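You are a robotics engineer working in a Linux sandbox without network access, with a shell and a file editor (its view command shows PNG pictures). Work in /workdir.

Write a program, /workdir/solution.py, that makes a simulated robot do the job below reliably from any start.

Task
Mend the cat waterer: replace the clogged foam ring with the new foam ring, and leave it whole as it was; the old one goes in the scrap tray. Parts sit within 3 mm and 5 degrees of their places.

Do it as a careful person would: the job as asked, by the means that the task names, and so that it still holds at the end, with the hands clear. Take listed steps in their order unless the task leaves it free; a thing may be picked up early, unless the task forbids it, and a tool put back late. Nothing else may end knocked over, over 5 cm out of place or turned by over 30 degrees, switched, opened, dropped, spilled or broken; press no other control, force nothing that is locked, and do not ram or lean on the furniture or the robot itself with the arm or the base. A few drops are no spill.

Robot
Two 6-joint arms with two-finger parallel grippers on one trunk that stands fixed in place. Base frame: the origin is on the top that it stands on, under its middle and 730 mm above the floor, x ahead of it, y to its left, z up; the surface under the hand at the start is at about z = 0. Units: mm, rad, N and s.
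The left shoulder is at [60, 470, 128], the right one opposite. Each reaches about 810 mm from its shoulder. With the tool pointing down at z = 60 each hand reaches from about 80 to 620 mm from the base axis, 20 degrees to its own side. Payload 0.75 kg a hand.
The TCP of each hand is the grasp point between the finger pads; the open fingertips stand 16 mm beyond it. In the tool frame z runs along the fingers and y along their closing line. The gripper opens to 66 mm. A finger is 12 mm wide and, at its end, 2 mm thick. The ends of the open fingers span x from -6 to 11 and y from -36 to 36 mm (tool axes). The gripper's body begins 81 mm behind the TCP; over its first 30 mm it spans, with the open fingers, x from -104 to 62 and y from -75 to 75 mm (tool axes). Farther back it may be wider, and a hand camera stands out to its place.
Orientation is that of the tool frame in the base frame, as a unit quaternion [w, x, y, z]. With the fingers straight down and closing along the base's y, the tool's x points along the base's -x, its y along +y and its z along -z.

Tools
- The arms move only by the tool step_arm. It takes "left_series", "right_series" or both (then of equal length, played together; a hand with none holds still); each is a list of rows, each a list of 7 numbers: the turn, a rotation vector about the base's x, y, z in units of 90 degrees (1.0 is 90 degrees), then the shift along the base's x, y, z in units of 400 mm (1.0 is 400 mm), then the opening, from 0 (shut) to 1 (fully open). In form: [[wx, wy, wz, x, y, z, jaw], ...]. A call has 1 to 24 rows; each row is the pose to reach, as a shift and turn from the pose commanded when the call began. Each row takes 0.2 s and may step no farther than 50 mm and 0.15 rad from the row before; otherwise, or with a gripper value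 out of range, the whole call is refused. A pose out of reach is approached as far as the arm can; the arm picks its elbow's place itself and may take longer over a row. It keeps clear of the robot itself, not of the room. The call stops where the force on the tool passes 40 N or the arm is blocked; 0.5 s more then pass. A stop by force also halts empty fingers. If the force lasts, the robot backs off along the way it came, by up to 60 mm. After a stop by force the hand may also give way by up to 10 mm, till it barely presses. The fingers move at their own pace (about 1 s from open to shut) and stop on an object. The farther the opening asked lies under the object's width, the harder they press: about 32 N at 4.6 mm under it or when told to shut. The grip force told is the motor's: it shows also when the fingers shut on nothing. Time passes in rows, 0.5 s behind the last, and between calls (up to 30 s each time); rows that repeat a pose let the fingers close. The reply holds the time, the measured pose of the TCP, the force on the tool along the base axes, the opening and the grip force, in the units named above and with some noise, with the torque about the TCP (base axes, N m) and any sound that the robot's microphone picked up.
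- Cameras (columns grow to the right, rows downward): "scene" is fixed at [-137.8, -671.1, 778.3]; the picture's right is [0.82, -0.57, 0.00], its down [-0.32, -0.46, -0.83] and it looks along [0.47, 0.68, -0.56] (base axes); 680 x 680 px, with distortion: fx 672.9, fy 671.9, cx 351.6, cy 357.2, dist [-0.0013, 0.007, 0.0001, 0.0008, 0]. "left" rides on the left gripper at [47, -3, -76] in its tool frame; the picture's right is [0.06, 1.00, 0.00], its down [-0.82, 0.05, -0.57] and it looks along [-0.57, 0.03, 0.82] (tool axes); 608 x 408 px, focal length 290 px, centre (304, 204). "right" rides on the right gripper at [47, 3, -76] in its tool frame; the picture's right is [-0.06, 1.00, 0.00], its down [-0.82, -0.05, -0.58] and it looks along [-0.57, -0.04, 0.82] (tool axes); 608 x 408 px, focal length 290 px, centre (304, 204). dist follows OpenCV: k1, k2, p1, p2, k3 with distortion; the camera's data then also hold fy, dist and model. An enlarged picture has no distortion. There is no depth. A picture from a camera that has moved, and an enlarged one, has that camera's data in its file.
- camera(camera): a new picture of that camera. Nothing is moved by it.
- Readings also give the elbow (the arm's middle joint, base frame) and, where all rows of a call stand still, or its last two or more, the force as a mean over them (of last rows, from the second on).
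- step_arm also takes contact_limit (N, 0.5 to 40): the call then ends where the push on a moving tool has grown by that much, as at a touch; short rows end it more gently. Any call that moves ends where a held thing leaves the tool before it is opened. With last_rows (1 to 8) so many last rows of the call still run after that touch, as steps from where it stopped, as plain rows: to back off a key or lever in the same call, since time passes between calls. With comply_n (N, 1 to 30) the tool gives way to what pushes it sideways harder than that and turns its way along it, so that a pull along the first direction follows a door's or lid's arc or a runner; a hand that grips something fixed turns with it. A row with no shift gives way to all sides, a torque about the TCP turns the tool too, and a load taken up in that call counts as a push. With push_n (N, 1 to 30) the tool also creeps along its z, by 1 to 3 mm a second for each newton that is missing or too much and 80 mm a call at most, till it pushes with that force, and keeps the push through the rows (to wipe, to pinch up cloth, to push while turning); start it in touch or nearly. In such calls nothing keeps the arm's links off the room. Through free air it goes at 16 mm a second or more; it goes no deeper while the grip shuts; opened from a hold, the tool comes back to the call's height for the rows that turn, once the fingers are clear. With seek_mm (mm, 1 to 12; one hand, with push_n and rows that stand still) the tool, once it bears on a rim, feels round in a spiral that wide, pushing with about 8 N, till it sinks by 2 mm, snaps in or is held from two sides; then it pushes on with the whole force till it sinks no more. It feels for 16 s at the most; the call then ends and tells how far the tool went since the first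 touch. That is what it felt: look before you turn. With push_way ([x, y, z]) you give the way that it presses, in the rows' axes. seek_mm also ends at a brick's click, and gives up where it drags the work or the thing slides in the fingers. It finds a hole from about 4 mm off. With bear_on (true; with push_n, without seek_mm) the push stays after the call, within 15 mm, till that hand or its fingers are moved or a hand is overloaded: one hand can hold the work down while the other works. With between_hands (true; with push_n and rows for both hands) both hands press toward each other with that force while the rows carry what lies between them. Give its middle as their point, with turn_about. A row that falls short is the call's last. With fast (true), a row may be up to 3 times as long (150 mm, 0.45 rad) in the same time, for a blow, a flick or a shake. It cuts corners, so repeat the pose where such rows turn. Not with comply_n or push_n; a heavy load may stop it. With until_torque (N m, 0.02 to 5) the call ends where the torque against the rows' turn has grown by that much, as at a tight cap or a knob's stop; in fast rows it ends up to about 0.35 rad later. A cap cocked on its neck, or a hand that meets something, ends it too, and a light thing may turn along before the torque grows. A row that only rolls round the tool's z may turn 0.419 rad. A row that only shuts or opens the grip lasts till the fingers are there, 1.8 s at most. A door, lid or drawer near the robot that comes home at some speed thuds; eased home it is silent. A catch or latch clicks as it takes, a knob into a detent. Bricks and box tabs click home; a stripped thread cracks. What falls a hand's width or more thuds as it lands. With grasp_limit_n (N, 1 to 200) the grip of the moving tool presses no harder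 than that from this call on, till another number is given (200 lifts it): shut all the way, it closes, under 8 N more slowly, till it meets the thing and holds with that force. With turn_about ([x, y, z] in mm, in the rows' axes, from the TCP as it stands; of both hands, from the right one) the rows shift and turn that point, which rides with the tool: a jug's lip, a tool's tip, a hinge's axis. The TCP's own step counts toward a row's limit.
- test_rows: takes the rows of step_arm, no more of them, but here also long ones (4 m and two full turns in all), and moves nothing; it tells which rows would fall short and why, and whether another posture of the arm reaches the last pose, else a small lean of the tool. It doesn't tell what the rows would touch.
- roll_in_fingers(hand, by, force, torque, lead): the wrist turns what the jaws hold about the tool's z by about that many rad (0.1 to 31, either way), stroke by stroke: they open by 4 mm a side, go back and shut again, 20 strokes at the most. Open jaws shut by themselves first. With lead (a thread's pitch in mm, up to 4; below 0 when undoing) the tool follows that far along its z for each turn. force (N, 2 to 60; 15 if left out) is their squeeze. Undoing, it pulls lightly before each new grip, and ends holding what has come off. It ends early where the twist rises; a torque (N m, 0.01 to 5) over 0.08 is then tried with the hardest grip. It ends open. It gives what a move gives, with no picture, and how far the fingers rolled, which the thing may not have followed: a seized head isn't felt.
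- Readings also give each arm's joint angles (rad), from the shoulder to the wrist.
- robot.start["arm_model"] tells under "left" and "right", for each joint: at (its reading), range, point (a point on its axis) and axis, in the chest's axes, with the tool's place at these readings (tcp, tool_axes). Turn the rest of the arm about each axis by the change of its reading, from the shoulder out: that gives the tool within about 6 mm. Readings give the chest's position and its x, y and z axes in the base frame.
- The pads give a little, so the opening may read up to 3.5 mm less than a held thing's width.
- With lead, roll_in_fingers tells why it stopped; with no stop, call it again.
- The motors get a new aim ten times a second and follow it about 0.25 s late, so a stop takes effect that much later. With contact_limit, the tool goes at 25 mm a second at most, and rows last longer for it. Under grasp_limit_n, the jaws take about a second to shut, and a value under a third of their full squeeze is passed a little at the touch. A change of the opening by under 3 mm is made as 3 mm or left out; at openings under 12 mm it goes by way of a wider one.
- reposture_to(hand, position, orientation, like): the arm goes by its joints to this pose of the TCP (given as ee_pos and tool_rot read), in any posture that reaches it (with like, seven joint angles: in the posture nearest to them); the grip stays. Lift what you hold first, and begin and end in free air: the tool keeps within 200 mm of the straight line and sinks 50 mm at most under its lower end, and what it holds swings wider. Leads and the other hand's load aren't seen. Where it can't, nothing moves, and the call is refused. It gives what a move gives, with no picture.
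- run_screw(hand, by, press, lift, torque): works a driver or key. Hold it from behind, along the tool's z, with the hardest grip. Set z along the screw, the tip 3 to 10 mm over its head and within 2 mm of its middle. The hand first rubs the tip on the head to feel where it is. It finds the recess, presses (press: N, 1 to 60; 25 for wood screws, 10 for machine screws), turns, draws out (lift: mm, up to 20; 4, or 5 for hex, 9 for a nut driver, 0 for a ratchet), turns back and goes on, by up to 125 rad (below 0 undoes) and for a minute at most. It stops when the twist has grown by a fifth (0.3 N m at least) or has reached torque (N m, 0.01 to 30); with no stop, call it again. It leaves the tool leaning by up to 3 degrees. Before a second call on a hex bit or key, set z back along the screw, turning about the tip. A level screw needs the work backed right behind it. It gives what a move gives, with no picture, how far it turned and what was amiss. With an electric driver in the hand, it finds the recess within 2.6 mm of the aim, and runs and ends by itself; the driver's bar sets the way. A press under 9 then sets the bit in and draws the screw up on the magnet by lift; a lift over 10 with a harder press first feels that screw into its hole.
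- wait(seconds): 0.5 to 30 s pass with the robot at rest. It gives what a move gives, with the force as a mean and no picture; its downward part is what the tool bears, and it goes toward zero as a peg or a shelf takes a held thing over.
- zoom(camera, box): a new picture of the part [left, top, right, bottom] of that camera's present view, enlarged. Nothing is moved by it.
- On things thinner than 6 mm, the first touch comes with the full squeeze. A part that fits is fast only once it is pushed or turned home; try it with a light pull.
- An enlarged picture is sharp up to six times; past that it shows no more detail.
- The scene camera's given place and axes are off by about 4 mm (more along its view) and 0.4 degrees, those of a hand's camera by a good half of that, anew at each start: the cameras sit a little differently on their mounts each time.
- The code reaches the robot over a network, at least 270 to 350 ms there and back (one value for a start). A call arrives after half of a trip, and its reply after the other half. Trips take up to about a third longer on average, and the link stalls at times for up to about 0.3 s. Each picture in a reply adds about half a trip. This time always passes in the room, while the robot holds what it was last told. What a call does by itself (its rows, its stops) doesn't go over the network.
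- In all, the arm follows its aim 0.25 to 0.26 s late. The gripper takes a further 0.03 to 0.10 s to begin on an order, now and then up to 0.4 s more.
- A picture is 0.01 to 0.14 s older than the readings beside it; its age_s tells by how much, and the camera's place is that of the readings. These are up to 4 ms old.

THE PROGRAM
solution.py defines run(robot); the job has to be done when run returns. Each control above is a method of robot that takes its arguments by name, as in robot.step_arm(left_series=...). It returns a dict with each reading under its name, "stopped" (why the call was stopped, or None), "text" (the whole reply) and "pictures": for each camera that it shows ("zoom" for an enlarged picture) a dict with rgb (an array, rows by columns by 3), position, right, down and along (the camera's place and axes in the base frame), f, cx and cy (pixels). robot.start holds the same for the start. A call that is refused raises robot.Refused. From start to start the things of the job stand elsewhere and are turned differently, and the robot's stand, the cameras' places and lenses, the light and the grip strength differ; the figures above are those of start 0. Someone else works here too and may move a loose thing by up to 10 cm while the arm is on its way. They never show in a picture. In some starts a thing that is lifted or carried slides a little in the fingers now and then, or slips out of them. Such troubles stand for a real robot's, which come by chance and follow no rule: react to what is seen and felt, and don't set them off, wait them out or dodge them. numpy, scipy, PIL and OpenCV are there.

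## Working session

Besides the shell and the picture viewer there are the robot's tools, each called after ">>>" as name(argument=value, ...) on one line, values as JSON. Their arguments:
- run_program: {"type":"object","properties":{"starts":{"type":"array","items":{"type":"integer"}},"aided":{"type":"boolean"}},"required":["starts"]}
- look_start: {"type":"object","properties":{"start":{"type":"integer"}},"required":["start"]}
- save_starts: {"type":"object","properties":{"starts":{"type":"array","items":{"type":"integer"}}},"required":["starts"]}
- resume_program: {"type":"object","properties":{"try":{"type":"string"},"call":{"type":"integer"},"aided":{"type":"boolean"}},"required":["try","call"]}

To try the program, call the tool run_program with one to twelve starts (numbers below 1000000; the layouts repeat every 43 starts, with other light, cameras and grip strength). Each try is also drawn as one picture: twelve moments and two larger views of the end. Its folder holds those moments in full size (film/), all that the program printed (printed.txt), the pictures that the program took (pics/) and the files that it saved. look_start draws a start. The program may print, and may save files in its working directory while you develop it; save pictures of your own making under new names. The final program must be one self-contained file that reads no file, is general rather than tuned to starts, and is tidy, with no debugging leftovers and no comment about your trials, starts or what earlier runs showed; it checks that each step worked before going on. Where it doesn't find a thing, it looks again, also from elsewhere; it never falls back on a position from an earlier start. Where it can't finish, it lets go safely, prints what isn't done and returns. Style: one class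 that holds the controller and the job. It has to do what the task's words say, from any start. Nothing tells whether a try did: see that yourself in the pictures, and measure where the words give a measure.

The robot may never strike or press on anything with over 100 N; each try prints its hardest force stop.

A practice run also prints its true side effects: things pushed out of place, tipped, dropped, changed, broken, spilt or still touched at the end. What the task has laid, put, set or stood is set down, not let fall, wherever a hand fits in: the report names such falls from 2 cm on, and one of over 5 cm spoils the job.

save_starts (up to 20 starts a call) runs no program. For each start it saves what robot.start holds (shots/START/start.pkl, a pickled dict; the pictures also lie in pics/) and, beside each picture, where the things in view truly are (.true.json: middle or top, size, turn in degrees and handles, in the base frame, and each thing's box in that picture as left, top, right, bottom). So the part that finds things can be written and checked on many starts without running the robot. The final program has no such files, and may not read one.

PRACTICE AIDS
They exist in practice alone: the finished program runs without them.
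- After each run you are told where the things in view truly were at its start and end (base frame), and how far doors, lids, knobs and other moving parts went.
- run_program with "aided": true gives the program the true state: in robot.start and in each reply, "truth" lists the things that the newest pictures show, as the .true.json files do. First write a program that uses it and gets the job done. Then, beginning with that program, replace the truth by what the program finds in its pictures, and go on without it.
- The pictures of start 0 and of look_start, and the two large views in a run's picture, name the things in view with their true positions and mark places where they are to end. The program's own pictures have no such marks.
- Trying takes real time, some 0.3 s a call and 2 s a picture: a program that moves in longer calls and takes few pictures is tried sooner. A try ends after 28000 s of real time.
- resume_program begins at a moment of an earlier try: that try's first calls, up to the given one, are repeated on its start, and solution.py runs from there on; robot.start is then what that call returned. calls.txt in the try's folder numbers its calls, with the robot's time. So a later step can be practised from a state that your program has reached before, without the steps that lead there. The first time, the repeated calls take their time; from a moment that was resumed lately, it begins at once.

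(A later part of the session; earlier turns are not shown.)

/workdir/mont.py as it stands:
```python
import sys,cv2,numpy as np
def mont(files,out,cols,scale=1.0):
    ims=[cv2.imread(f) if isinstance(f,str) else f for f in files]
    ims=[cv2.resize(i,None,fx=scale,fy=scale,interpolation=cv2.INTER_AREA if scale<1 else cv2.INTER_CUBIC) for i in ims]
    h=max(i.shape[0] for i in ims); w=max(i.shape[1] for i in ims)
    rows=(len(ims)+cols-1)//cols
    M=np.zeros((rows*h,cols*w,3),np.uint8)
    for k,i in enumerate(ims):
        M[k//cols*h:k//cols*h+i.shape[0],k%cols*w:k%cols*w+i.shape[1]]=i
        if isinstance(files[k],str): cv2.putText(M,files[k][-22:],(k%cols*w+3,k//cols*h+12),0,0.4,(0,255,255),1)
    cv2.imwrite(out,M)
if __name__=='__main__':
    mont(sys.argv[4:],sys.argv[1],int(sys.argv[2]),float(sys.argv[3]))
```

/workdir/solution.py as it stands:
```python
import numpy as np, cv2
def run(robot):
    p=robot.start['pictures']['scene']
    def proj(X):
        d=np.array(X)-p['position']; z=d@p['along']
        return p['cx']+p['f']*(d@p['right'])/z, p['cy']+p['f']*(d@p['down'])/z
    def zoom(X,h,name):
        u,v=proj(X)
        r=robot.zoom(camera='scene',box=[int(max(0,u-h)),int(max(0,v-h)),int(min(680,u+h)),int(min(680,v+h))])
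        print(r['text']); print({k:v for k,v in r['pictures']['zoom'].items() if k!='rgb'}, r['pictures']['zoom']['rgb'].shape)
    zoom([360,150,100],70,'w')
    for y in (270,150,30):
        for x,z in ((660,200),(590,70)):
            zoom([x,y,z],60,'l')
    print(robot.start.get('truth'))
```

>>> run_program(starts=[17], aided=true)

```text
start 17: the program ran to its end; ended at 4 s after 7 calls; force stops 0; side effects: none; picture: runs/004_start17/film.png
truly, at the start (base frame, mm): new foam ring middle [277.0, -39.0, 25.0], turned 26.0 degrees; filter tray middle [360.0, 150.0, 77.0], turned -90.0 degrees; carbon filter middle [360.0, 150.0, 77.0], turned -90.0 degrees; steel top middle [360.0, 150.0, 91.0], turned -90.0 degrees; riser tube middle [360.0, 150.0, 90.0], turned -90.0 degrees; flower spout middle [360.0, 150.0, 131.0], turned -90.0 degrees; scrap top [310.0, 420.0, 13.0], turned -90.0 degrees; red shorts middle [304.0, -429.0, 34.0], its own corners (two of the hem, then the upper outer ends) [[258.0, -419.0, 1.0], [267.0, -548.0, 1.0], [371.0, -547.0, 5.0], [397.0, -399.0, 2.0]], the middle of its top edge [324.0, -505.0, 1.0], 18% lying open; scrap tray middle [310.0, 420.0, 22.0], turned -90.0 degrees; waterer basin middle [360.0, 150.0, 44.0], turned -90.0 degrees; grey project board middle [360.0, 150.0, 5.0], turned -90.0 degrees; address label middle [240.0, 660.0, 77.0], turned -90.0 degrees
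truly, at the end (base frame, mm): new foam ring middle [277.0, -39.0, 25.0], turned 26.0 degrees; filter tray middle [360.0, 150.0, 77.0], turned -90.0 degrees; carbon filter middle [360.0, 150.0, 77.0], turned -90.0 degrees; steel top middle [360.0, 150.0, 91.0], turned -90.0 degrees; riser tube middle [360.0, 150.0, 90.0], turned -90.0 degrees; flower spout middle [360.0, 150.0, 131.0], turned -90.0 degrees; scrap top [310.0, 420.0, 13.0], turned -90.0 degrees; red shorts middle [304.0, -429.0, 34.0], its own corners (two of the hem, then the upper outer ends) [[258.0, -419.0, 1.0], [267.0, -548.0, 1.0], [371.0, -547.0, 5.0], [397.0, -399.0, 2.0]], the middle of its top edge [324.0, -505.0, 1.0], 18% lying open; scrap tray middle [310.0, 420.0, 22.0], turned -90.0 degrees; waterer basin middle [360.0, 150.0, 44.0], turned -90.0 degrees; grey project board middle [360.0, 150.0, 5.0], turned -90.0 degrees; address label middle [240.0, 660.0, 77.0], turned -90.0 degrees
 0.4776, -0.8515]), 'f': 4303.2, 'cx': -459.7, 'cy': 1111.6, 'age_s': 0.11} (680, 680, 3)
5.66 times; it has an f, cx and cy of its own
{'position': array([  39.8, -509.8,  998. ]), 'right': array([ 0.9108, -0.4128,  0.    ]), 'down': array([-0.3515, -0.7756, -0.5244]), 'along': array([ 0.2165,  0.4776, -0.8515]), 'f': 4303.2, 'cx': -1030.1, 'cy': 1219.0, 'age_s': 0.058} (680, 680, 3)
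5.66 times; it has an f, cx and cy of its own
{'position': array([  39.8, -509.8,  998. ]), 'right': array([ 0.9108, -0.4128,  0.    ]), 'down': array([-0.3515, -0.7756, -0.5244]), 'along': array([ 0.2165,  0.4776, -0.8515]), 'f': 4303.2, 'cx': -680.1, 'cy': 805.5, 'age_s': 0.063} (680, 680, 3)
[{'name': 'new foam ring', 'centre': [277.0, -39.0, 25.0], 'size': [56.0, 56.0, 32.0], 'yaw': 26.0, 'tilt': 0, 'foot_top_z': [9.0, 41.0]}, {'name': 'filter tray', 'centre': [360.0, 150.0, 77.0], 'size': [153.0, 153.0, 36.0], 'yaw': -90.0, 'tilt': 0, 'foot_top_z': [59.0, 95.0]}, {'name': 'carbon filter', 'centre': [360.0, 150.0, 77.0], 'size': [136.0, 136.0, 28.0], 'yaw': -90.0, 'tilt': 0, 'foot_top_z': [63.0, 91.0]}, {'name': 'steel top', 'centre': [360.0, 150.0, 91.0], 'size': [172.0, 172.0, 36.0], 'yaw': -90.0, 'tilt': 0, 'foot_top_z': [73.0, 109.0]}, {'name': 'riser tube', 'centre': [360.0, 150.0, 90.0], 'size': [52.0, 49.0, 83.0], 'yaw': -90.0, 'tilt': 0, 'foot_top_z': [48.0, 131.0]}, {'name': 'flower spout', 'centre': [360.0, 150.0, 131.0], 'size': [53.0, 53.0, 28.0], 'yaw': -90.0, 'tilt': 0, 'foot_top_z': [117.0, 145.0]}, {'name': 'scrap', 'top': [310.0, 420.0, 13.0], 'size': [114.0, 94.0], 'yaw': -90.0}, {'name': 'red shorts', 'centre': [304.0, -429.0, 34.0], 'corners': [[266.0, -578.0, 2.0], [385.0, -553.0, 3.0], [359.0, -324.0, 1.0], [211.0, -355.0, 34.0]], 'top_z': 115.0, 'own_corners': [[258.0, -419.0, 1.0], [267.0, -548.0, 1.0], [371.0, -547.0, 5.0], [397.0, -399.0, 2.0]], 'lies_open': 0.18, 'neck': [324.0, -505.0, 1.0]}, {'name': 'scrap tray', 'centre': [310.0, 420.0, 22.0], 'size': [120.0, 100.0, 25.0], 'yaw': -90.0, 'tilt': 0, 'foot_top_z': [9.0, 34.0]}, {'name': 'waterer basin', 'centre': [360.0, 150.0, 44.0], 'size': [170.0, 170.0, 70.0], 'yaw': -90.0, 'tilt': 0,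 'foot_top_z': [9.0, 79.0]}, {'name': 'grey project board', 'centre': [360.0, 150.0, 5.0], 'size': [800.0, 370.0, 9.0], 'yaw': -90.0, 'tilt': 0, 'foot_top_z': [0.0, 9.0]}, {'name': 'address label', 'centre': [240.0, 660.0, 77.0], 'size': [76.0, 114.0, 0.0], 'yaw': -90.0, 'tilt': 0, 'foot_top_z': [77.0, 78.0]}]
```

```bash
cd /workdir; ls -R runs/004_start17; cat runs/004_start17/calls.txt; python3 mont.py m.png 3 0.9 runs/004_start17/pics/00[2-7]*zoom.png
```

```text
runs/004_start17:
calls.txt
film
film.png
pics
printed.txt
solution.py

runs/004_start17/film:
00_0s.png
01_0s.png
02_0s.png
03_0s.png
04_0s.png
05_0s.png
06_4s.png
07_4s.png
08_4s.png
09_4s.png
10_4s.png
11_4s.png

runs/004_start17/pics:
000_left.json
000_left.png
000_right.json
000_right.png
000_scene.json
000_scene.png
001_zoom.json
001_zoom.png
002_zoom.json
002_zoom.png
003_zoom.json
003_zoom.png
004_zoom.json
004_zoom.png
005_zoom.json
005_zoom.png
006_zoom.json
006_zoom.png
007_zoom.json
007_zoom.png
1 0.2 s zoom
2 0.8 s zoom
3 1.3 s zoom
4 1.9 s zoom
5 2.4 s zoom
6 3.0 s zoom
7 3.5 s zoom
```

View /workdir/m.png

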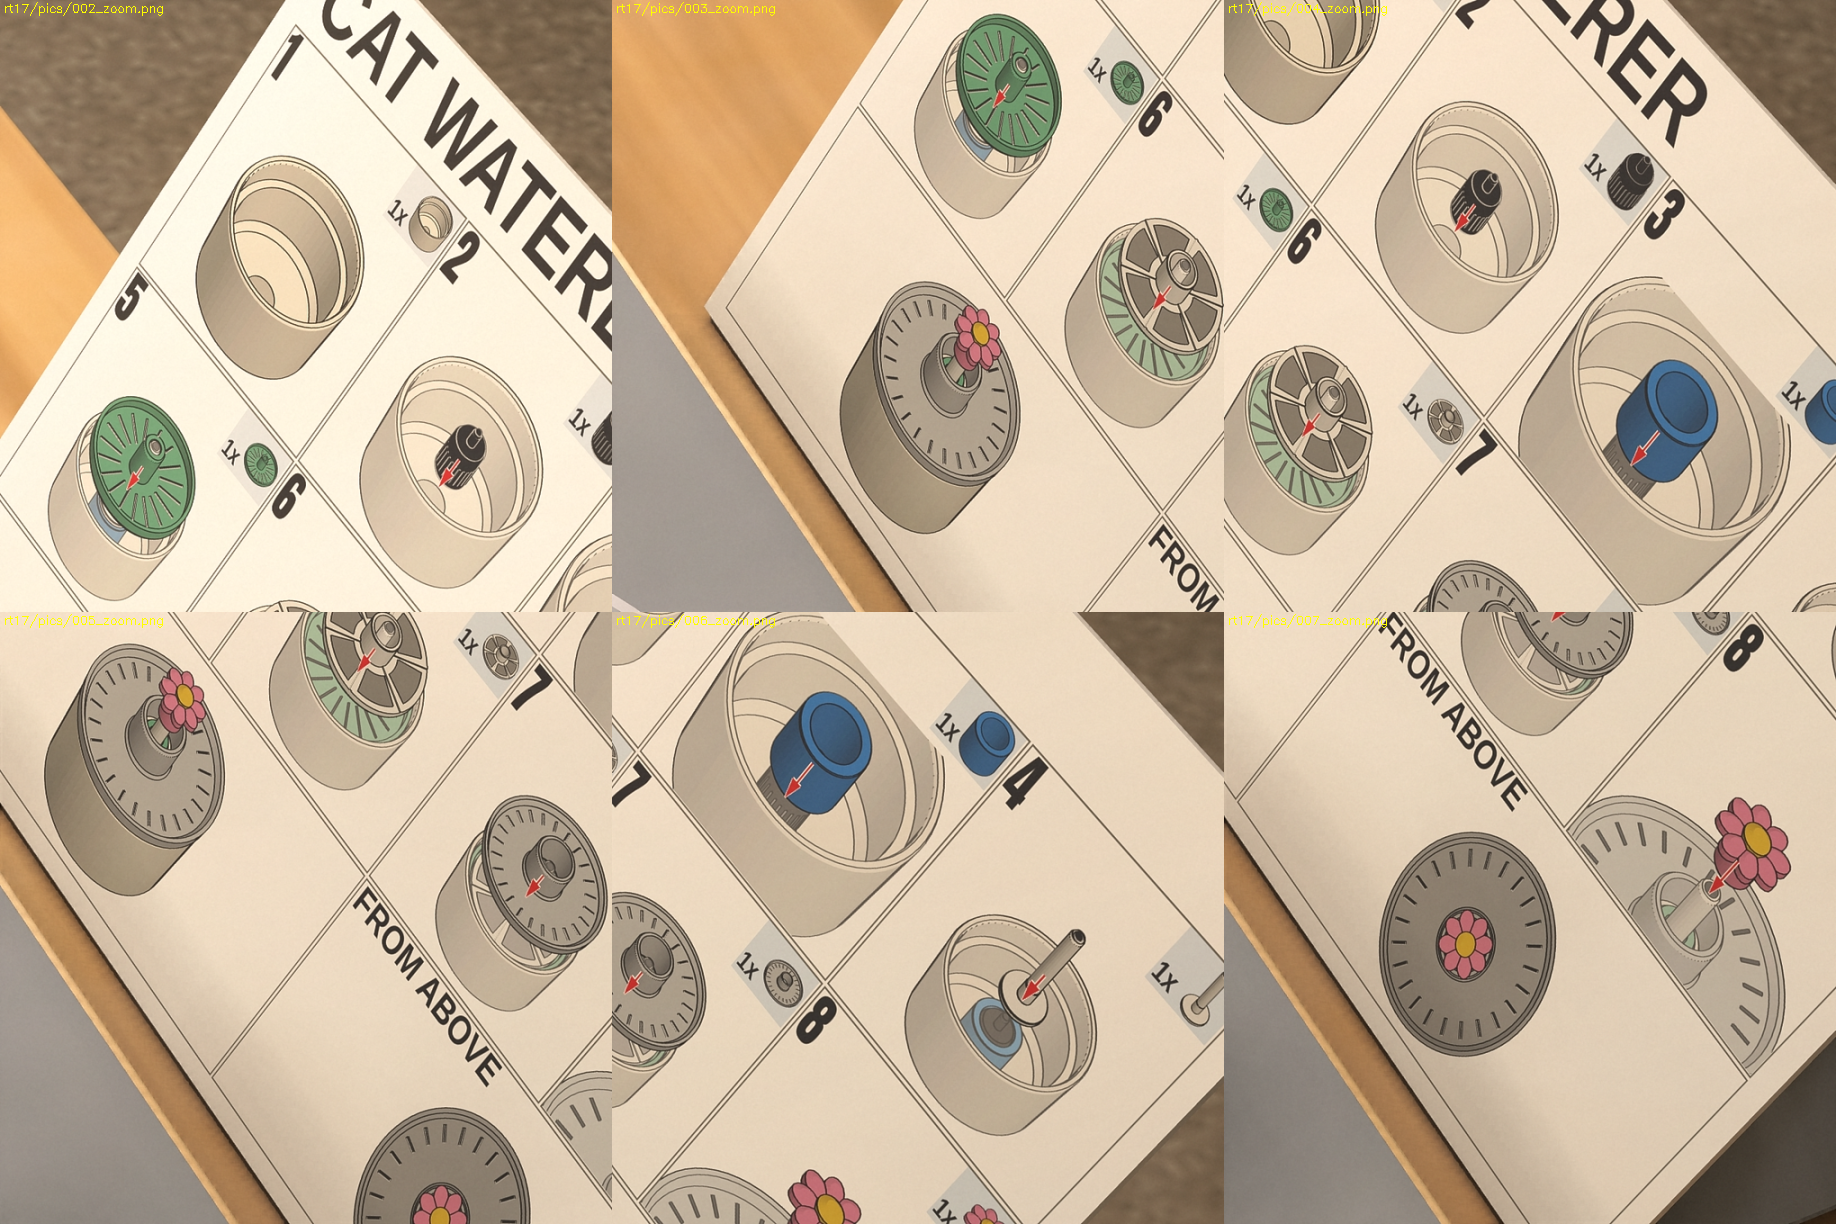

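```bash
cd /workdir; python3 - <<'E'
import cv2
from mont import mont
a=cv2.imread('runs/004_start17/pics/003_zoom.png'); b=cv2.imread('runs/004_start17/pics/006_zoom.png');c=cv2.imread('runs/004_start17/pics/004_zoom.png');d=cv2.imread('runs/004_start17/pics/005_zoom.png')
w=cv2.imread('runs/004_start17/pics/001_zoom.png')
R=lambda x:cv2.resize(x,(600,600),interpolation=cv2.INTER_CUBIC)
mont([R(w),R(a[0:220,330:550]),R(a[220:420,480:680]),R(b[320:560,320:560]),R(c[100:340,150:390]),R(d[200:420,460:680])],'m.png',3)
E
```

```text
(no output)
```

View /workdir/m.png

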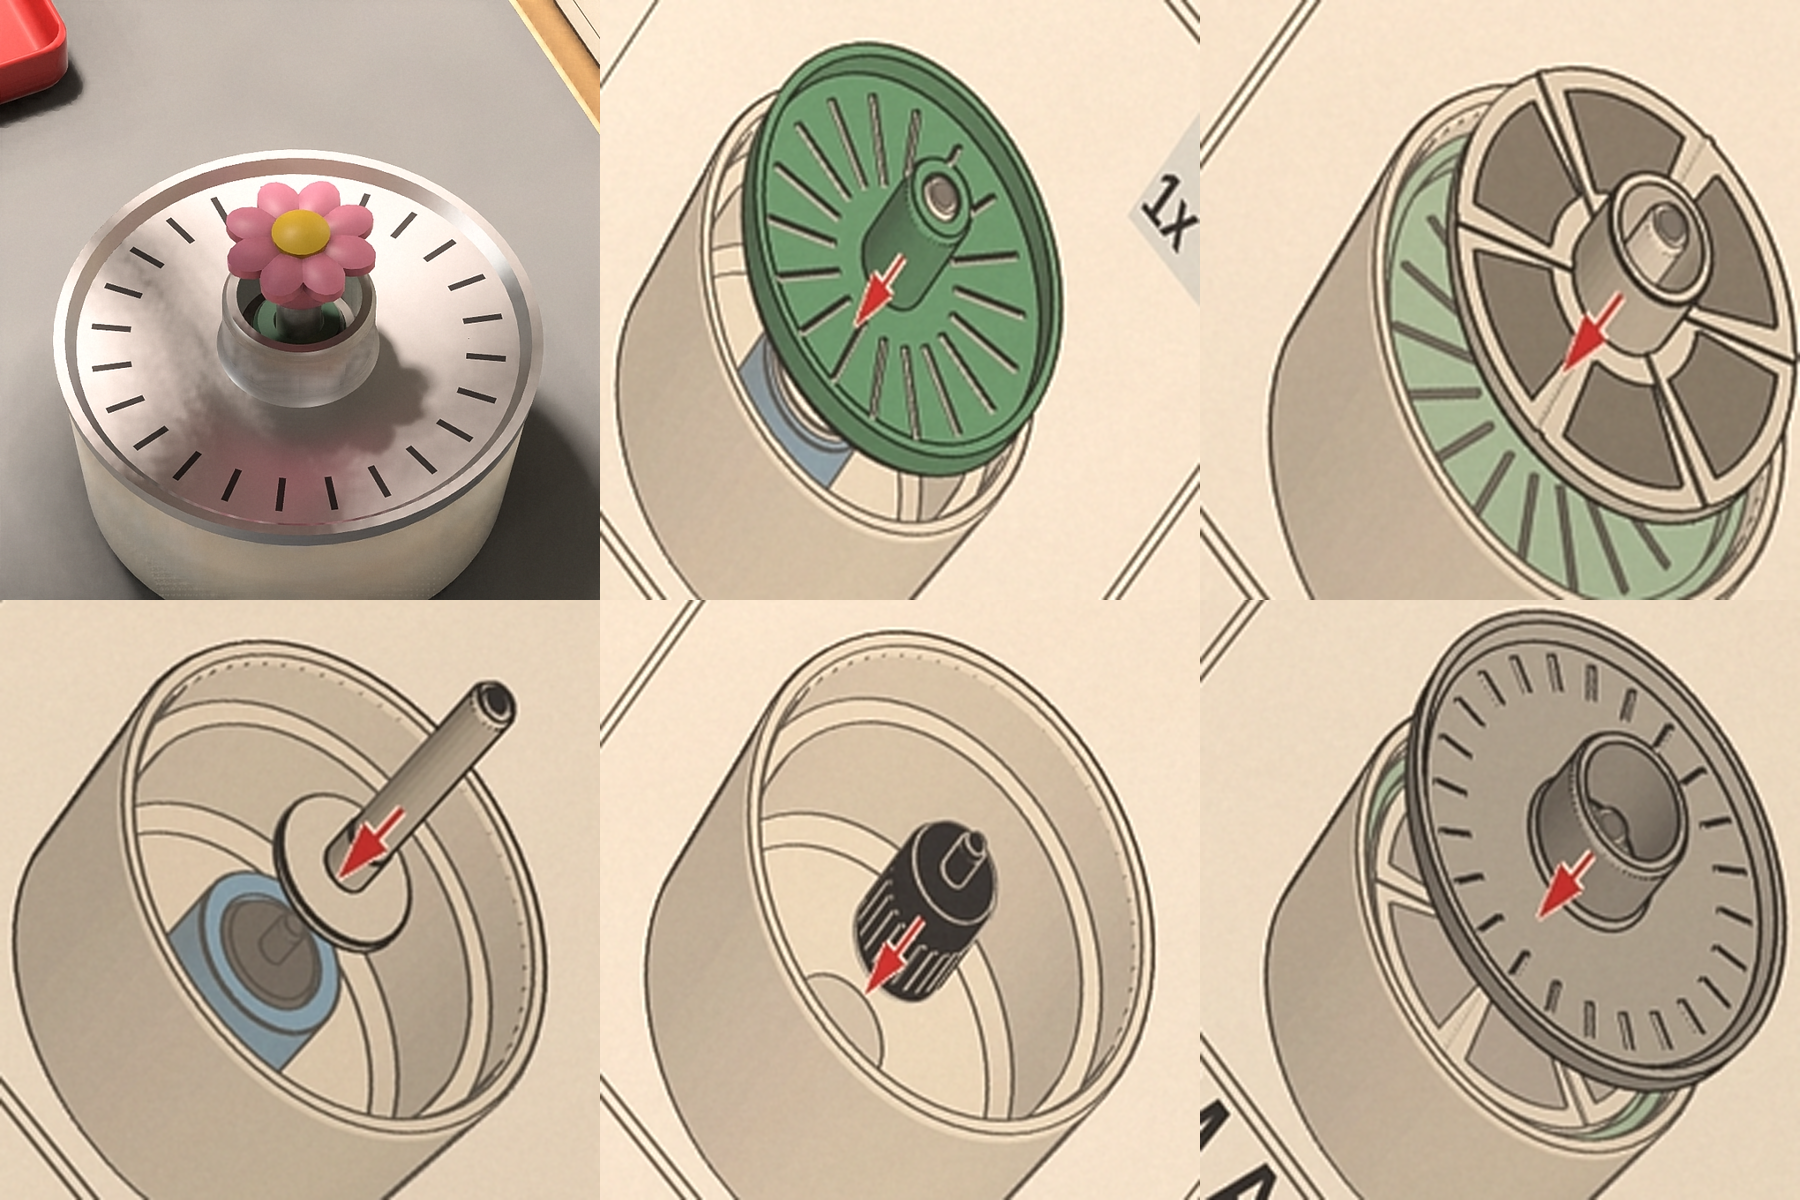

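```bash
cd /workdir; cat > devlib.py <<'E'
import numpy as np, cv2, pickle, time
from scipy.spatial.transform import Rotation as Rot
np.set_printoptions(precision=1,suppress=True,linewidth=200)
DOWN=np.diag([-1.,1,-1])
def Rz(d): return Rot.from_euler('z',d,degrees=True).as_matrix()
def Ry(d): return Rot.from_euler('y',d,degrees=True).as_matrix()
def Rx(d): return Rot.from_euler('x',d,degrees=True).as_matrix()
class D:
    def __init__(s,robot):
        s.r=robot; s.last=robot.start; s.jaw={'left':1.,'right':1.}; s.log=[]; s.n=0
        s.keep('start',robot.start)
    def keep(s,tag,r):
        if 'left_ee_pos' in r: s.last=r
        s.log.append((tag,{**{k:v for k,v in s.last.items() if k not in('pictures','truth')},**{k:v for k,v in r.items()}}))
    def save(s): pickle.dump(s.log,open('log.pkl','wb'))
    def pos(s,h): return np.array(s.last[h+'_ee_pos'],float)
    def rot(s,h):
        q=s.last[h+'_tool_rot']; return Rot.from_quat([q[1],q[2],q[3],q[0]]).as_matrix()
    def show(s,h,tag='',names=()):
        r=s.last
        print(tag,'t',r['time'],'p',s.pos(h),'rot',np.degrees(Rot.from_matrix(s.rot(h)@DOWN.T).as_rotvec()),'F',r[h+'_force'],'T',r[h+'_ft_torque'],'gap',r[h+'_finger_gap'],r[h+'_grip_force'],r['stopped'] or '', [l for l in r['text'].split('\n') if not l.startswith(('left_','right_','time','chest'))] or '')
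        for t in r.get('truth',[]) or []:
            if any(n in t['name'] for n in names): print('      ',t['name'],t.get('centre'),'yaw',t.get('yaw'),'tilt',t.get('tilt'))
    def step(s,h,d=(0,0,0),w=(0,0,0),jaw=None,speed=25,hold=0,n=None,**kw):
        d=np.array(d,float); w=np.array(w,float)
        if jaw is not None: s.jaw[h]=jaw
        n=n or int(max(1,np.ceil(np.linalg.norm(d)/speed),np.ceil(np.linalg.norm(w)/0.1)))
        n=min(n,24-hold)
        rows=[[*map(float,w*f/(np.pi/2)),*map(float,d*f/400),float(s.jaw[h])] for f in list(np.arange(1,n+1)/n)+[1]*hold]
        r=s.r.step_arm(**{h+'_series':rows},**kw); s.keep('step',r); return r
    def goto(s,h,p,R=None,it=1,**kw):
        for i in range(it):
            w=Rot.from_matrix(R@s.rot(h).T).as_rotvec() if R is not None else np.zeros(3)
            r=s.step(h,np.array(p)-s.pos(h),w,**kw)
        return r
    def cam(s,c,tag='cam'):
        r=s.r.camera(camera=c); s.keep(tag,r); return r
    def zoom(s,c,box,tag='zoom'):
        r=s.r.zoom(camera=c,box=[int(b) for b in box]); s.keep(tag,r); return r
    def szoom(s,X,mm=110,tag='szoom'):
        p=s.r.start['pictures'].get('scene') or s.scene
        d=np.array(X)-p['position']; z=d@p['along']
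        u,v=p['cx']+p['f']*(d@p['right'])/z, p['cy']+p['f']*(d@p['down'])/z; h=mm*p['f']/z
        return s.zoom('scene',[max(0,u-h),max(0,v-h),min(680,u+h),min(680,v+h)],tag)
E
cat > exp.py <<'E'
def run(robot):
    d=D(robot); h='left'
    t0=time.time()
    r=d.goto(h,[330,150,300],DOWN); d.show(h,'a'); print(r.keys(), r['pictures'].keys(), r['text'],time.time()-t0)
    d.goto(h,[330,150,300],DOWN); d.show(h,'a')
    r=d.cam(h); print(r.keys(),r['text'],time.time()-t0)
    d.goto(h,[300,150,250],DOWN,it=2); d.show(h,'b'); d.cam(h)
    d.goto(h,[360,150,220],DOWN,it=2); d.show(h,'c'); d.cam(h)
    r=d.zoom(h,[152,0,456,204]); print(r['text'],r['pictures']['zoom']['rgb'].shape)
    d.step(h,jaw=0,hold=6); d.show(h,'shut'); d.cam(h)
    d.zoom(h,[228,100,380,202])
    d.step(h,jaw=0.5,hold=6); d.show(h,'half'); d.cam(h)
    for k in range(8):
        d.step(h,[0,1,0]); d.show(h,'y+1')
    for k in range(8):
        d.step(h,[0,-1,0]); d.show(h,'y-1')
    for k in range(6):
        d.step(h,[0,0,2]); d.show(h,'z+2')
    for k in range(6):
        d.step(h,[0,0,-2]); d.show(h,'z-2')
    print(time.time()-t0)
    d.goto('right',[300,-100,200],Rz(70)@Ry(-35)@DOWN,it=2); d.show('right','r'); d.cam('right')
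    print(robot.test_rows(left_series=[[0,0,0,(313-360)/400,(-131-150)/400,-190/400,1]])['text'])
    d.szoom([360,150,150],150)
    d.save()
E
cat devlib.py exp.py > solution.py
```

```text
(no output)
```

>>> run_program(starts=[17], aided=true)

```text
start 17: the program ran to its end; ended at 55 s after 48 calls; force stops 0; side effects: none; picture: runs/005_start17/film.png
truly, at the start (base frame, mm): new foam ring middle [277.0, -39.0, 25.0], turned 26.0 degrees; filter tray middle [360.0, 150.0, 77.0], turned -90.0 degrees; carbon filter middle [360.0, 150.0, 77.0], turned -90.0 degrees; steel top middle [360.0, 150.0, 91.0], turned -90.0 degrees; riser tube middle [360.0, 150.0, 90.0], turned -90.0 degrees; flower spout middle [360.0, 150.0, 131.0], turned -90.0 degrees; scrap top [310.0, 420.0, 13.0], turned -90.0 degrees; red shorts middle [304.0, -429.0, 34.0], its own corners (two of the hem, then the upper outer ends) [[258.0, -419.0, 1.0], [267.0, -548.0, 1.0], [371.0, -547.0, 5.0], [397.0, -399.0, 2.0]], the middle of its top edge [324.0, -505.0, 1.0], 18% lying open; scrap tray middle [310.0, 420.0, 22.0], turned -90.0 degrees; waterer basin middle [360.0, 150.0, 44.0], turned -90.0 degrees; grey project board middle [360.0, 150.0, 5.0], turned -90.0 degrees; address label middle [240.0, 660.0, 77.0], turned -90.0 degrees
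truly, at the end (base frame, mm): new foam ring middle [277.0, -39.0, 25.0], turned 26.0 degrees; filter tray middle [360.0, 150.0, 77.0], turned -90.0 degrees; carbon filter middle [360.0, 150.0, 77.0], turned -90.0 degrees; steel top middle [360.0, 150.0, 91.0], turned -90.0 degrees; riser tube middle [360.0, 150.0, 90.0], turned -90.0 degrees; flower spout middle [360.0, 150.0, 131.0], turned -90.0 degrees; scrap top [310.0, 420.0, 13.0], turned -90.0 degrees; waterer basin middle [360.0, 150.0, 44.0], turned -90.0 degrees; grey project board middle [360.0, 150.0, 5.0], turned -90.0 degrees; cat waterer leaflet middle [657.0, 150.0, 133.0], turned -90.0 degrees; scrap tray middle [310.0, 420.0, 22.0], turned -90.0 degrees; red shorts middle [304.0, -429.0, 34.0], its own corners (two of the hem, then the upper outer ends) [[258.0, -419.0, 1.0], [267.0, -548.0, 1.0], [371.0, -547.0, 5.0], [397.0, -399.0, 2.0]], the middle of its top edge [324.0, -505.0, 1.0], 18% lying open
ut the tool's z of: [3.84, -2.094]"]
z+2 t 36.4 p [363.  149.6 220.1] rot [-0.2 -0.1  0. ] F [-3.3, 2.5, -2.9] T [-0.06, -0.02, -0.03] gap 33.0 0.2  ["left joints allow a turn about the tool's z of: [3.84, -2.094]"]
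z+2 t 37.4 p [363.  149.8 222.8] rot [-0.2 -0.1  0. ] F [-1.9, 3.1, -2.5] T [-0.08, -0.08, -0.02] gap 33.0 0.2  ["left joints allow a turn about the tool's z of: [3.84, -2.094]"]
z+2 t 38.5 p [363.  149.8 224.7] rot [-0.2 -0.2  0. ] F [-2.8, 3.1, -1.7] T [-0.09, -0.06, -0.03] gap 33.0 0.1  ["left joints allow a turn about the tool's z of: [3.84, -2.094]"]
z+2 t 39.6 p [362.4 149.4 227.5] rot [-0.3 -0.2  0. ] F [-3.1, 3.1, -1.6] T [-0.08, -0.04, -0.01] gap 33.0 0.0  ["left joints allow a turn about the tool's z of: [3.84, -2.094]"]
z+2 t 40.6 p [362.6 149.4 229.3] rot [-0.3 -0.2  0. ] F [-2.4, 3.4, -2.0] T [-0.06, -0.03, 0.01] gap 33.0 0.1  ["left joints allow a turn about the tool's z of: [3.84, -2.094]"]
z+2 t 41.7 p [362.5 149.6 231.7] rot [-0.3 -0.3  0. ] F [-2.4, 2.8, -2.0] T [-0.07, -0.01, 0.0] gap 33.0 0.0  ["left joints allow a turn about the tool's z of: [3.84, -2.094]"]
z-2 t 42.8 p [362.6 149.5 232. ] rot [-0.3 -0.3  0. ] F [-1.2, 0.8, 0.8] T [0.08, 0.1, -0.02] gap 33.0 0.0  ["left joints allow a turn about the tool's z of: [3.84, -2.094]"]
z-2 t 43.9 p [363.  148.7 231.3] rot [-0.6 -0.5  0. ] F [-0.4, 0.0, 1.3] T [0.05, 0.07, 0.0] gap 33.0 0.1  ["left joints allow a turn about the tool's z of: [3.84, -2.094]"]
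z-2 t 44.9 p [363.2 148.8 228.4] rot [-0.5 -0.3  0. ] F [-1.1, -0.7, 1.0] T [0.05, 0.09, -0.01] gap 33.0 0.1  ["left joints allow a turn about the tool's z of: [3.84, -2.094]"]
z-2 t 46.0 p [363.6 148.4 228.1] rot [-0.6 -0.5  0. ] F [1.3, -0.6, 1.3] T [0.04, 0.08, 0.0] gap 33.0 0.0  ["left joints allow a turn about the tool's z of: [3.84, -2.094]"]
z-2 t 47.1 p [363.1 148.8 224.1] rot [-0.3 -0.2  0. ] F [0.7, -1.0, 2.2] T [0.04, 0.08, -0.01] gap 33.0 0.1  ["left joints allow a turn about the tool's z of: [3.84, -2.094]"]
z-2 t 48.1 p [363.3 148.6 221.6] rot [-0.3 -0.2  0. ] F [1.2, -0.8, 1.0] T [0.03, 0.03, 0.0] gap 33.0 0.1  ["left joints allow a turn about the tool's z of: [3.84, -2.094]"]
39.34061932563782
r t 53.3 p [299.2 -98.1 199.6] rot [ 21.6 -30.6  68. ] F [-1.2, -2.4, -0.7] T [-0.06, 0.05, 0.0] gap 66.0 0.1  ["right joints allow a turn about the tool's z of: [3.491, -2.618]"]
left hand would fall short: row 1 (row 1: the arm is stretched; short by 97.0 mm and 0.0 rad; no clear posture reaches the last pose from here)
```

```bash
cd /workdir; sed -i "s/l.startswith(('left_','right_','time','chest'))/l.startswith(('left_','right_','time','chest','left joints','right joints'))/" devlib.py; ls runs/005_start17 runs/005_start17/pics | tr '\n' ' '; cut -c1-130 runs/005_start17/printed.txt | grep -v '^left_\|^right_\|^chest' | head -36; python3 mont.py m.png 3 1 runs/005_start17/pics/0{0[1-9],[1-9]?}*.png
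```

```text
runs/005_start17: calls.txt film film.png log.pkl pics printed.txt solution.py  runs/005_start17/pics: 000_left.json 000_left.png 000_right.json 000_right.png 000_scene.json 000_scene.png 003_left.json 003_left.png 007_left.json 007_left.png 010_left.json 010_left.png 011_zoom.json 011_zoom.png 014_left.json 014_left.png 015_zoom.json 015_zoom.png 018_left.json 018_left.png 055_right.json 055_right.png 057_zoom.json 057_zoom.png a t 2.3 p [330.3 152.7 298.7] rot [ 0.1 -0.2  0.2] F [-2.4, 2.9, -2.9] T [0.0, -0.05, 0.04] gap 66.0 0.1  ["left joints allow a tu
dict_keys(['stopped', 'text', 'time', 'left_ee_pos', 'left_tool_rot', 'left_force', 'left_ft_torque', 'left_finger_gap', 'left_gri
left joints allow a turn about the tool's z of: [3.84, -2.094]
a t 3.4 p [329.9 150.  300.5] rot [ 0.  -0.1  0. ] F [-2.6, 4.2, -2.5] T [-0.05, -0.07, 0.02] gap 66.0 0.1  ["left joints allow a 
dict_keys(['stopped', 'text', 'taken', 'truth', 'pictures']) taken 3.1391806602478027
b t 6.5 p [299.3 149.6 249. ] rot [0.1 0.  0.3] F [2.4, -4.4, 1.2] T [0.03, 0.05, -0.01] gap 66.0 0.0  ["left joints allow a turn 
c t 9.6 p [360.9 147.9 220.4] rot [-0.5 -0.1  0. ] F [-3.3, 3.0, -3.1] T [-0.09, -0.02, 0.02] gap 66.0 0.1  ["left joints allow a 
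2.00 times; it has an f, cx and cy of its own (408, 608, 3)
shut t 13.8 p [363.  147.5 220.3] rot [-0.6 -0.3  0. ] F [-0.8, 0.9, 0.6] T [-0.05, 0.01, 0.01] gap 0.0 23.6  ["left joints allow 
half t 17.6 p [363.1 147.7 220.3] rot [-0.5 -0.3  0. ] F [-1.2, 0.7, -0.3] T [-0.06, -0.04, -0.02] gap 33.0 0.1  ["left joints all
y+1 t 19.2 p [362.9 147.9 220.3] rot [-0.5 -0.3  0. ] F [-2.1, 1.8, -0.4] T [-0.07, -0.06, 0.01] gap 33.0 0.0  ["left joints allow
y+1 t 20.3 p [363.  148.  220.3] rot [-0.5 -0.3  0. ] F [0.2, -0.3, 0.5] T [-0.03, -0.01, 0.0] gap 33.0 0.1  ["left joints allow a
y+1 t 21.4 p [363.1 149.2 218.5] rot [-0.3 -0.2  0. ] F [1.6, -2.2, 2.1] T [-0.02, 0.03, 0.02] gap 33.0 0.1  ["left joints allow a
y+1 t 22.4 p [362.6 150.2 217.2] rot [0. 0. 0.] F [2.1, -3.0, 0.8] T [0.03, 0.11, -0.01] gap 33.0 0.0  ["left joints allow a turn 
y+1 t 23.5 p [362.6 150.4 216.9] rot [0.  0.1 0.1] F [1.9, -2.1, 1.5] T [0.02, 0.12, -0.01] gap 33.0 0.0  ["left joints allow a tu
y+1 t 24.6 p [362.8 151.6 214.9] rot [0.2 0.3 0.1] F [1.3, -1.4, 0.6] T [0.07, 0.1, 0.03] gap 33.0 0.0  ["left joints allow a turn
y+1 t 25.7 p [362.8 152.5 213.8] rot [0.3 0.3 0.1] F [2.1, -3.0, 0.9] T [0.01, 0.08, -0.01] gap 33.0 0.1  ["left joints allow a tu
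y+1 t 26.7 p [363.  153.2 212.5] rot [0.5 0.5 0.1] F [2.2, -2.5, 0.9] T [0.02, 0.04, 0.03] gap 33.0 0.0  ["left joints allow a tur
y-1 t 27.8 p [363.  153.2 212.5] rot [0.5 0.5 0.1] F [2.0, -2.6, 1.5] T [-0.03, 0.03, 0.03] gap 33.0 0.0  ["left joints allow a tu
y-1 t 28.9 p [363.  153.2 212.5] rot [0.5 0.5 0.1] F [1.1, 0.2, 0.2] T [-0.01, 0.08, -0.02] gap 33.0 0.1  ["left joints allow a tu
y-1 t 29.9 p [363.  153.2 212.5] rot [0.5 0.5 0.1] F [0.5, -0.6, 0.8] T [0.02, 0.08, -0.01] gap 33.0 0.1  ["left joints allow a tu
y-1 t 31.0 p [363.6 153.  213.6] rot [0.3 0.3 0.1] F [-1.1, 2.5, -2.0] T [-0.07, -0.04, 0.0] gap 33.0 0.1  ["left joints allow a t
y-1 t 32.1 p [363.  152.1 213.9] rot [0.3 0.3 0. ] F [-0.9, 2.1, -1.2] T [-0.03, -0.03, 0.04] gap 33.0 0.1  ["left joints allow a 
y-1 t 33.1 p [362.9 151.8 214.3] rot [0.2 0.3 0. ] F [-2.0, 1.9, -1.0] T [-0.04, 0.0, -0.03] gap 33.0 0.1  ["left joints allow a t
y-1 t 34.2 p [362.9 150.9 216.2] rot [0.  0.1 0. ] F [-1.2, 3.7, -1.5] T [-0.09, 0.03, -0.01] gap 33.0 0.1  ["left joints allow a 
y-1 t 35.3 p [363.1 150.  217.8] rot [-0.1 -0.1  0. ] F [-2.5, 2.6, -1.5] T [-0.07, -0.02, 0.01] gap 33.0 0.0  ["left joints allow
z+2 t 36.4 p [363.  149.6 220.1] rot [-0.2 -0.1  0. ] F [-3.3, 2.5, -2.9] T [-0.06, -0.02, -0.03] gap 33.0 0.2  ["left joints allo
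z+2 t 37.4 p [363.  149.8 222.8] rot [-0.2 -0.1  0. ] F [-1.9, 3.1, -2.5] T [-0.08, -0.08, -0.02] gap 33.0 0.2  ["left joints allo
z+2 t 38.5 p [363.  149.8 224.7] rot [-0.2 -0.2  0. ] F [-2.8, 3.1, -1.7] T [-0.09, -0.06, -0.03] gap 33.0 0.1  ["left joints allo
z+2 t 39.6 p [362.4 149.4 227.5] rot [-0.3 -0.2  0. ] F [-3.1, 3.1, -1.6] T [-0.08, -0.04, -0.01] gap 33.0 0.0  ["left joints allo
z+2 t 40.6 p [362.6 149.4 229.3] rot [-0.3 -0.2  0. ] F [-2.4, 3.4, -2.0] T [-0.06, -0.03, 0.01] gap 33.0 0.1  ["left joints allow
z+2 t 41.7 p [362.5 149.6 231.7] rot [-0.3 -0.3  0. ] F [-2.4, 2.8, -2.0] T [-0.07, -0.01, 0.0] gap 33.0 0.0  ["left joints allow 
z-2 t 42.8 p [362.6 149.5 232. ] rot [-0.3 -0.3  0. ] F [-1.2, 0.8, 0.8] T [0.08, 0.1, -0.02] gap 33.0 0.0  ["left joints allow a 
z-2 t 43.9 p [363.  148.7 231.3] rot [-0.6 -0.5  0. ] F [-0.4, 0.0, 1.3] T [0.05, 0.07, 0.0] gap 33.0 0.1  ["left joints allow a t
z-2 t 44.9 p [363.2 148.8 228.4] rot [-0.5 -0.3  0. ] F [-1.1, -0.7, 1.0] T [0.05, 0.09, -0.01] gap 33.0 0.1  ["left joints allow 
z-2 t 46.0 p [363.6 148.4 228.1] rot [-0.6 -0.5  0. ] F [1.3, -0.6, 1.3] T [0.04, 0.08, 0.0] gap 33.0 0.0  ["left joints allow a t
```

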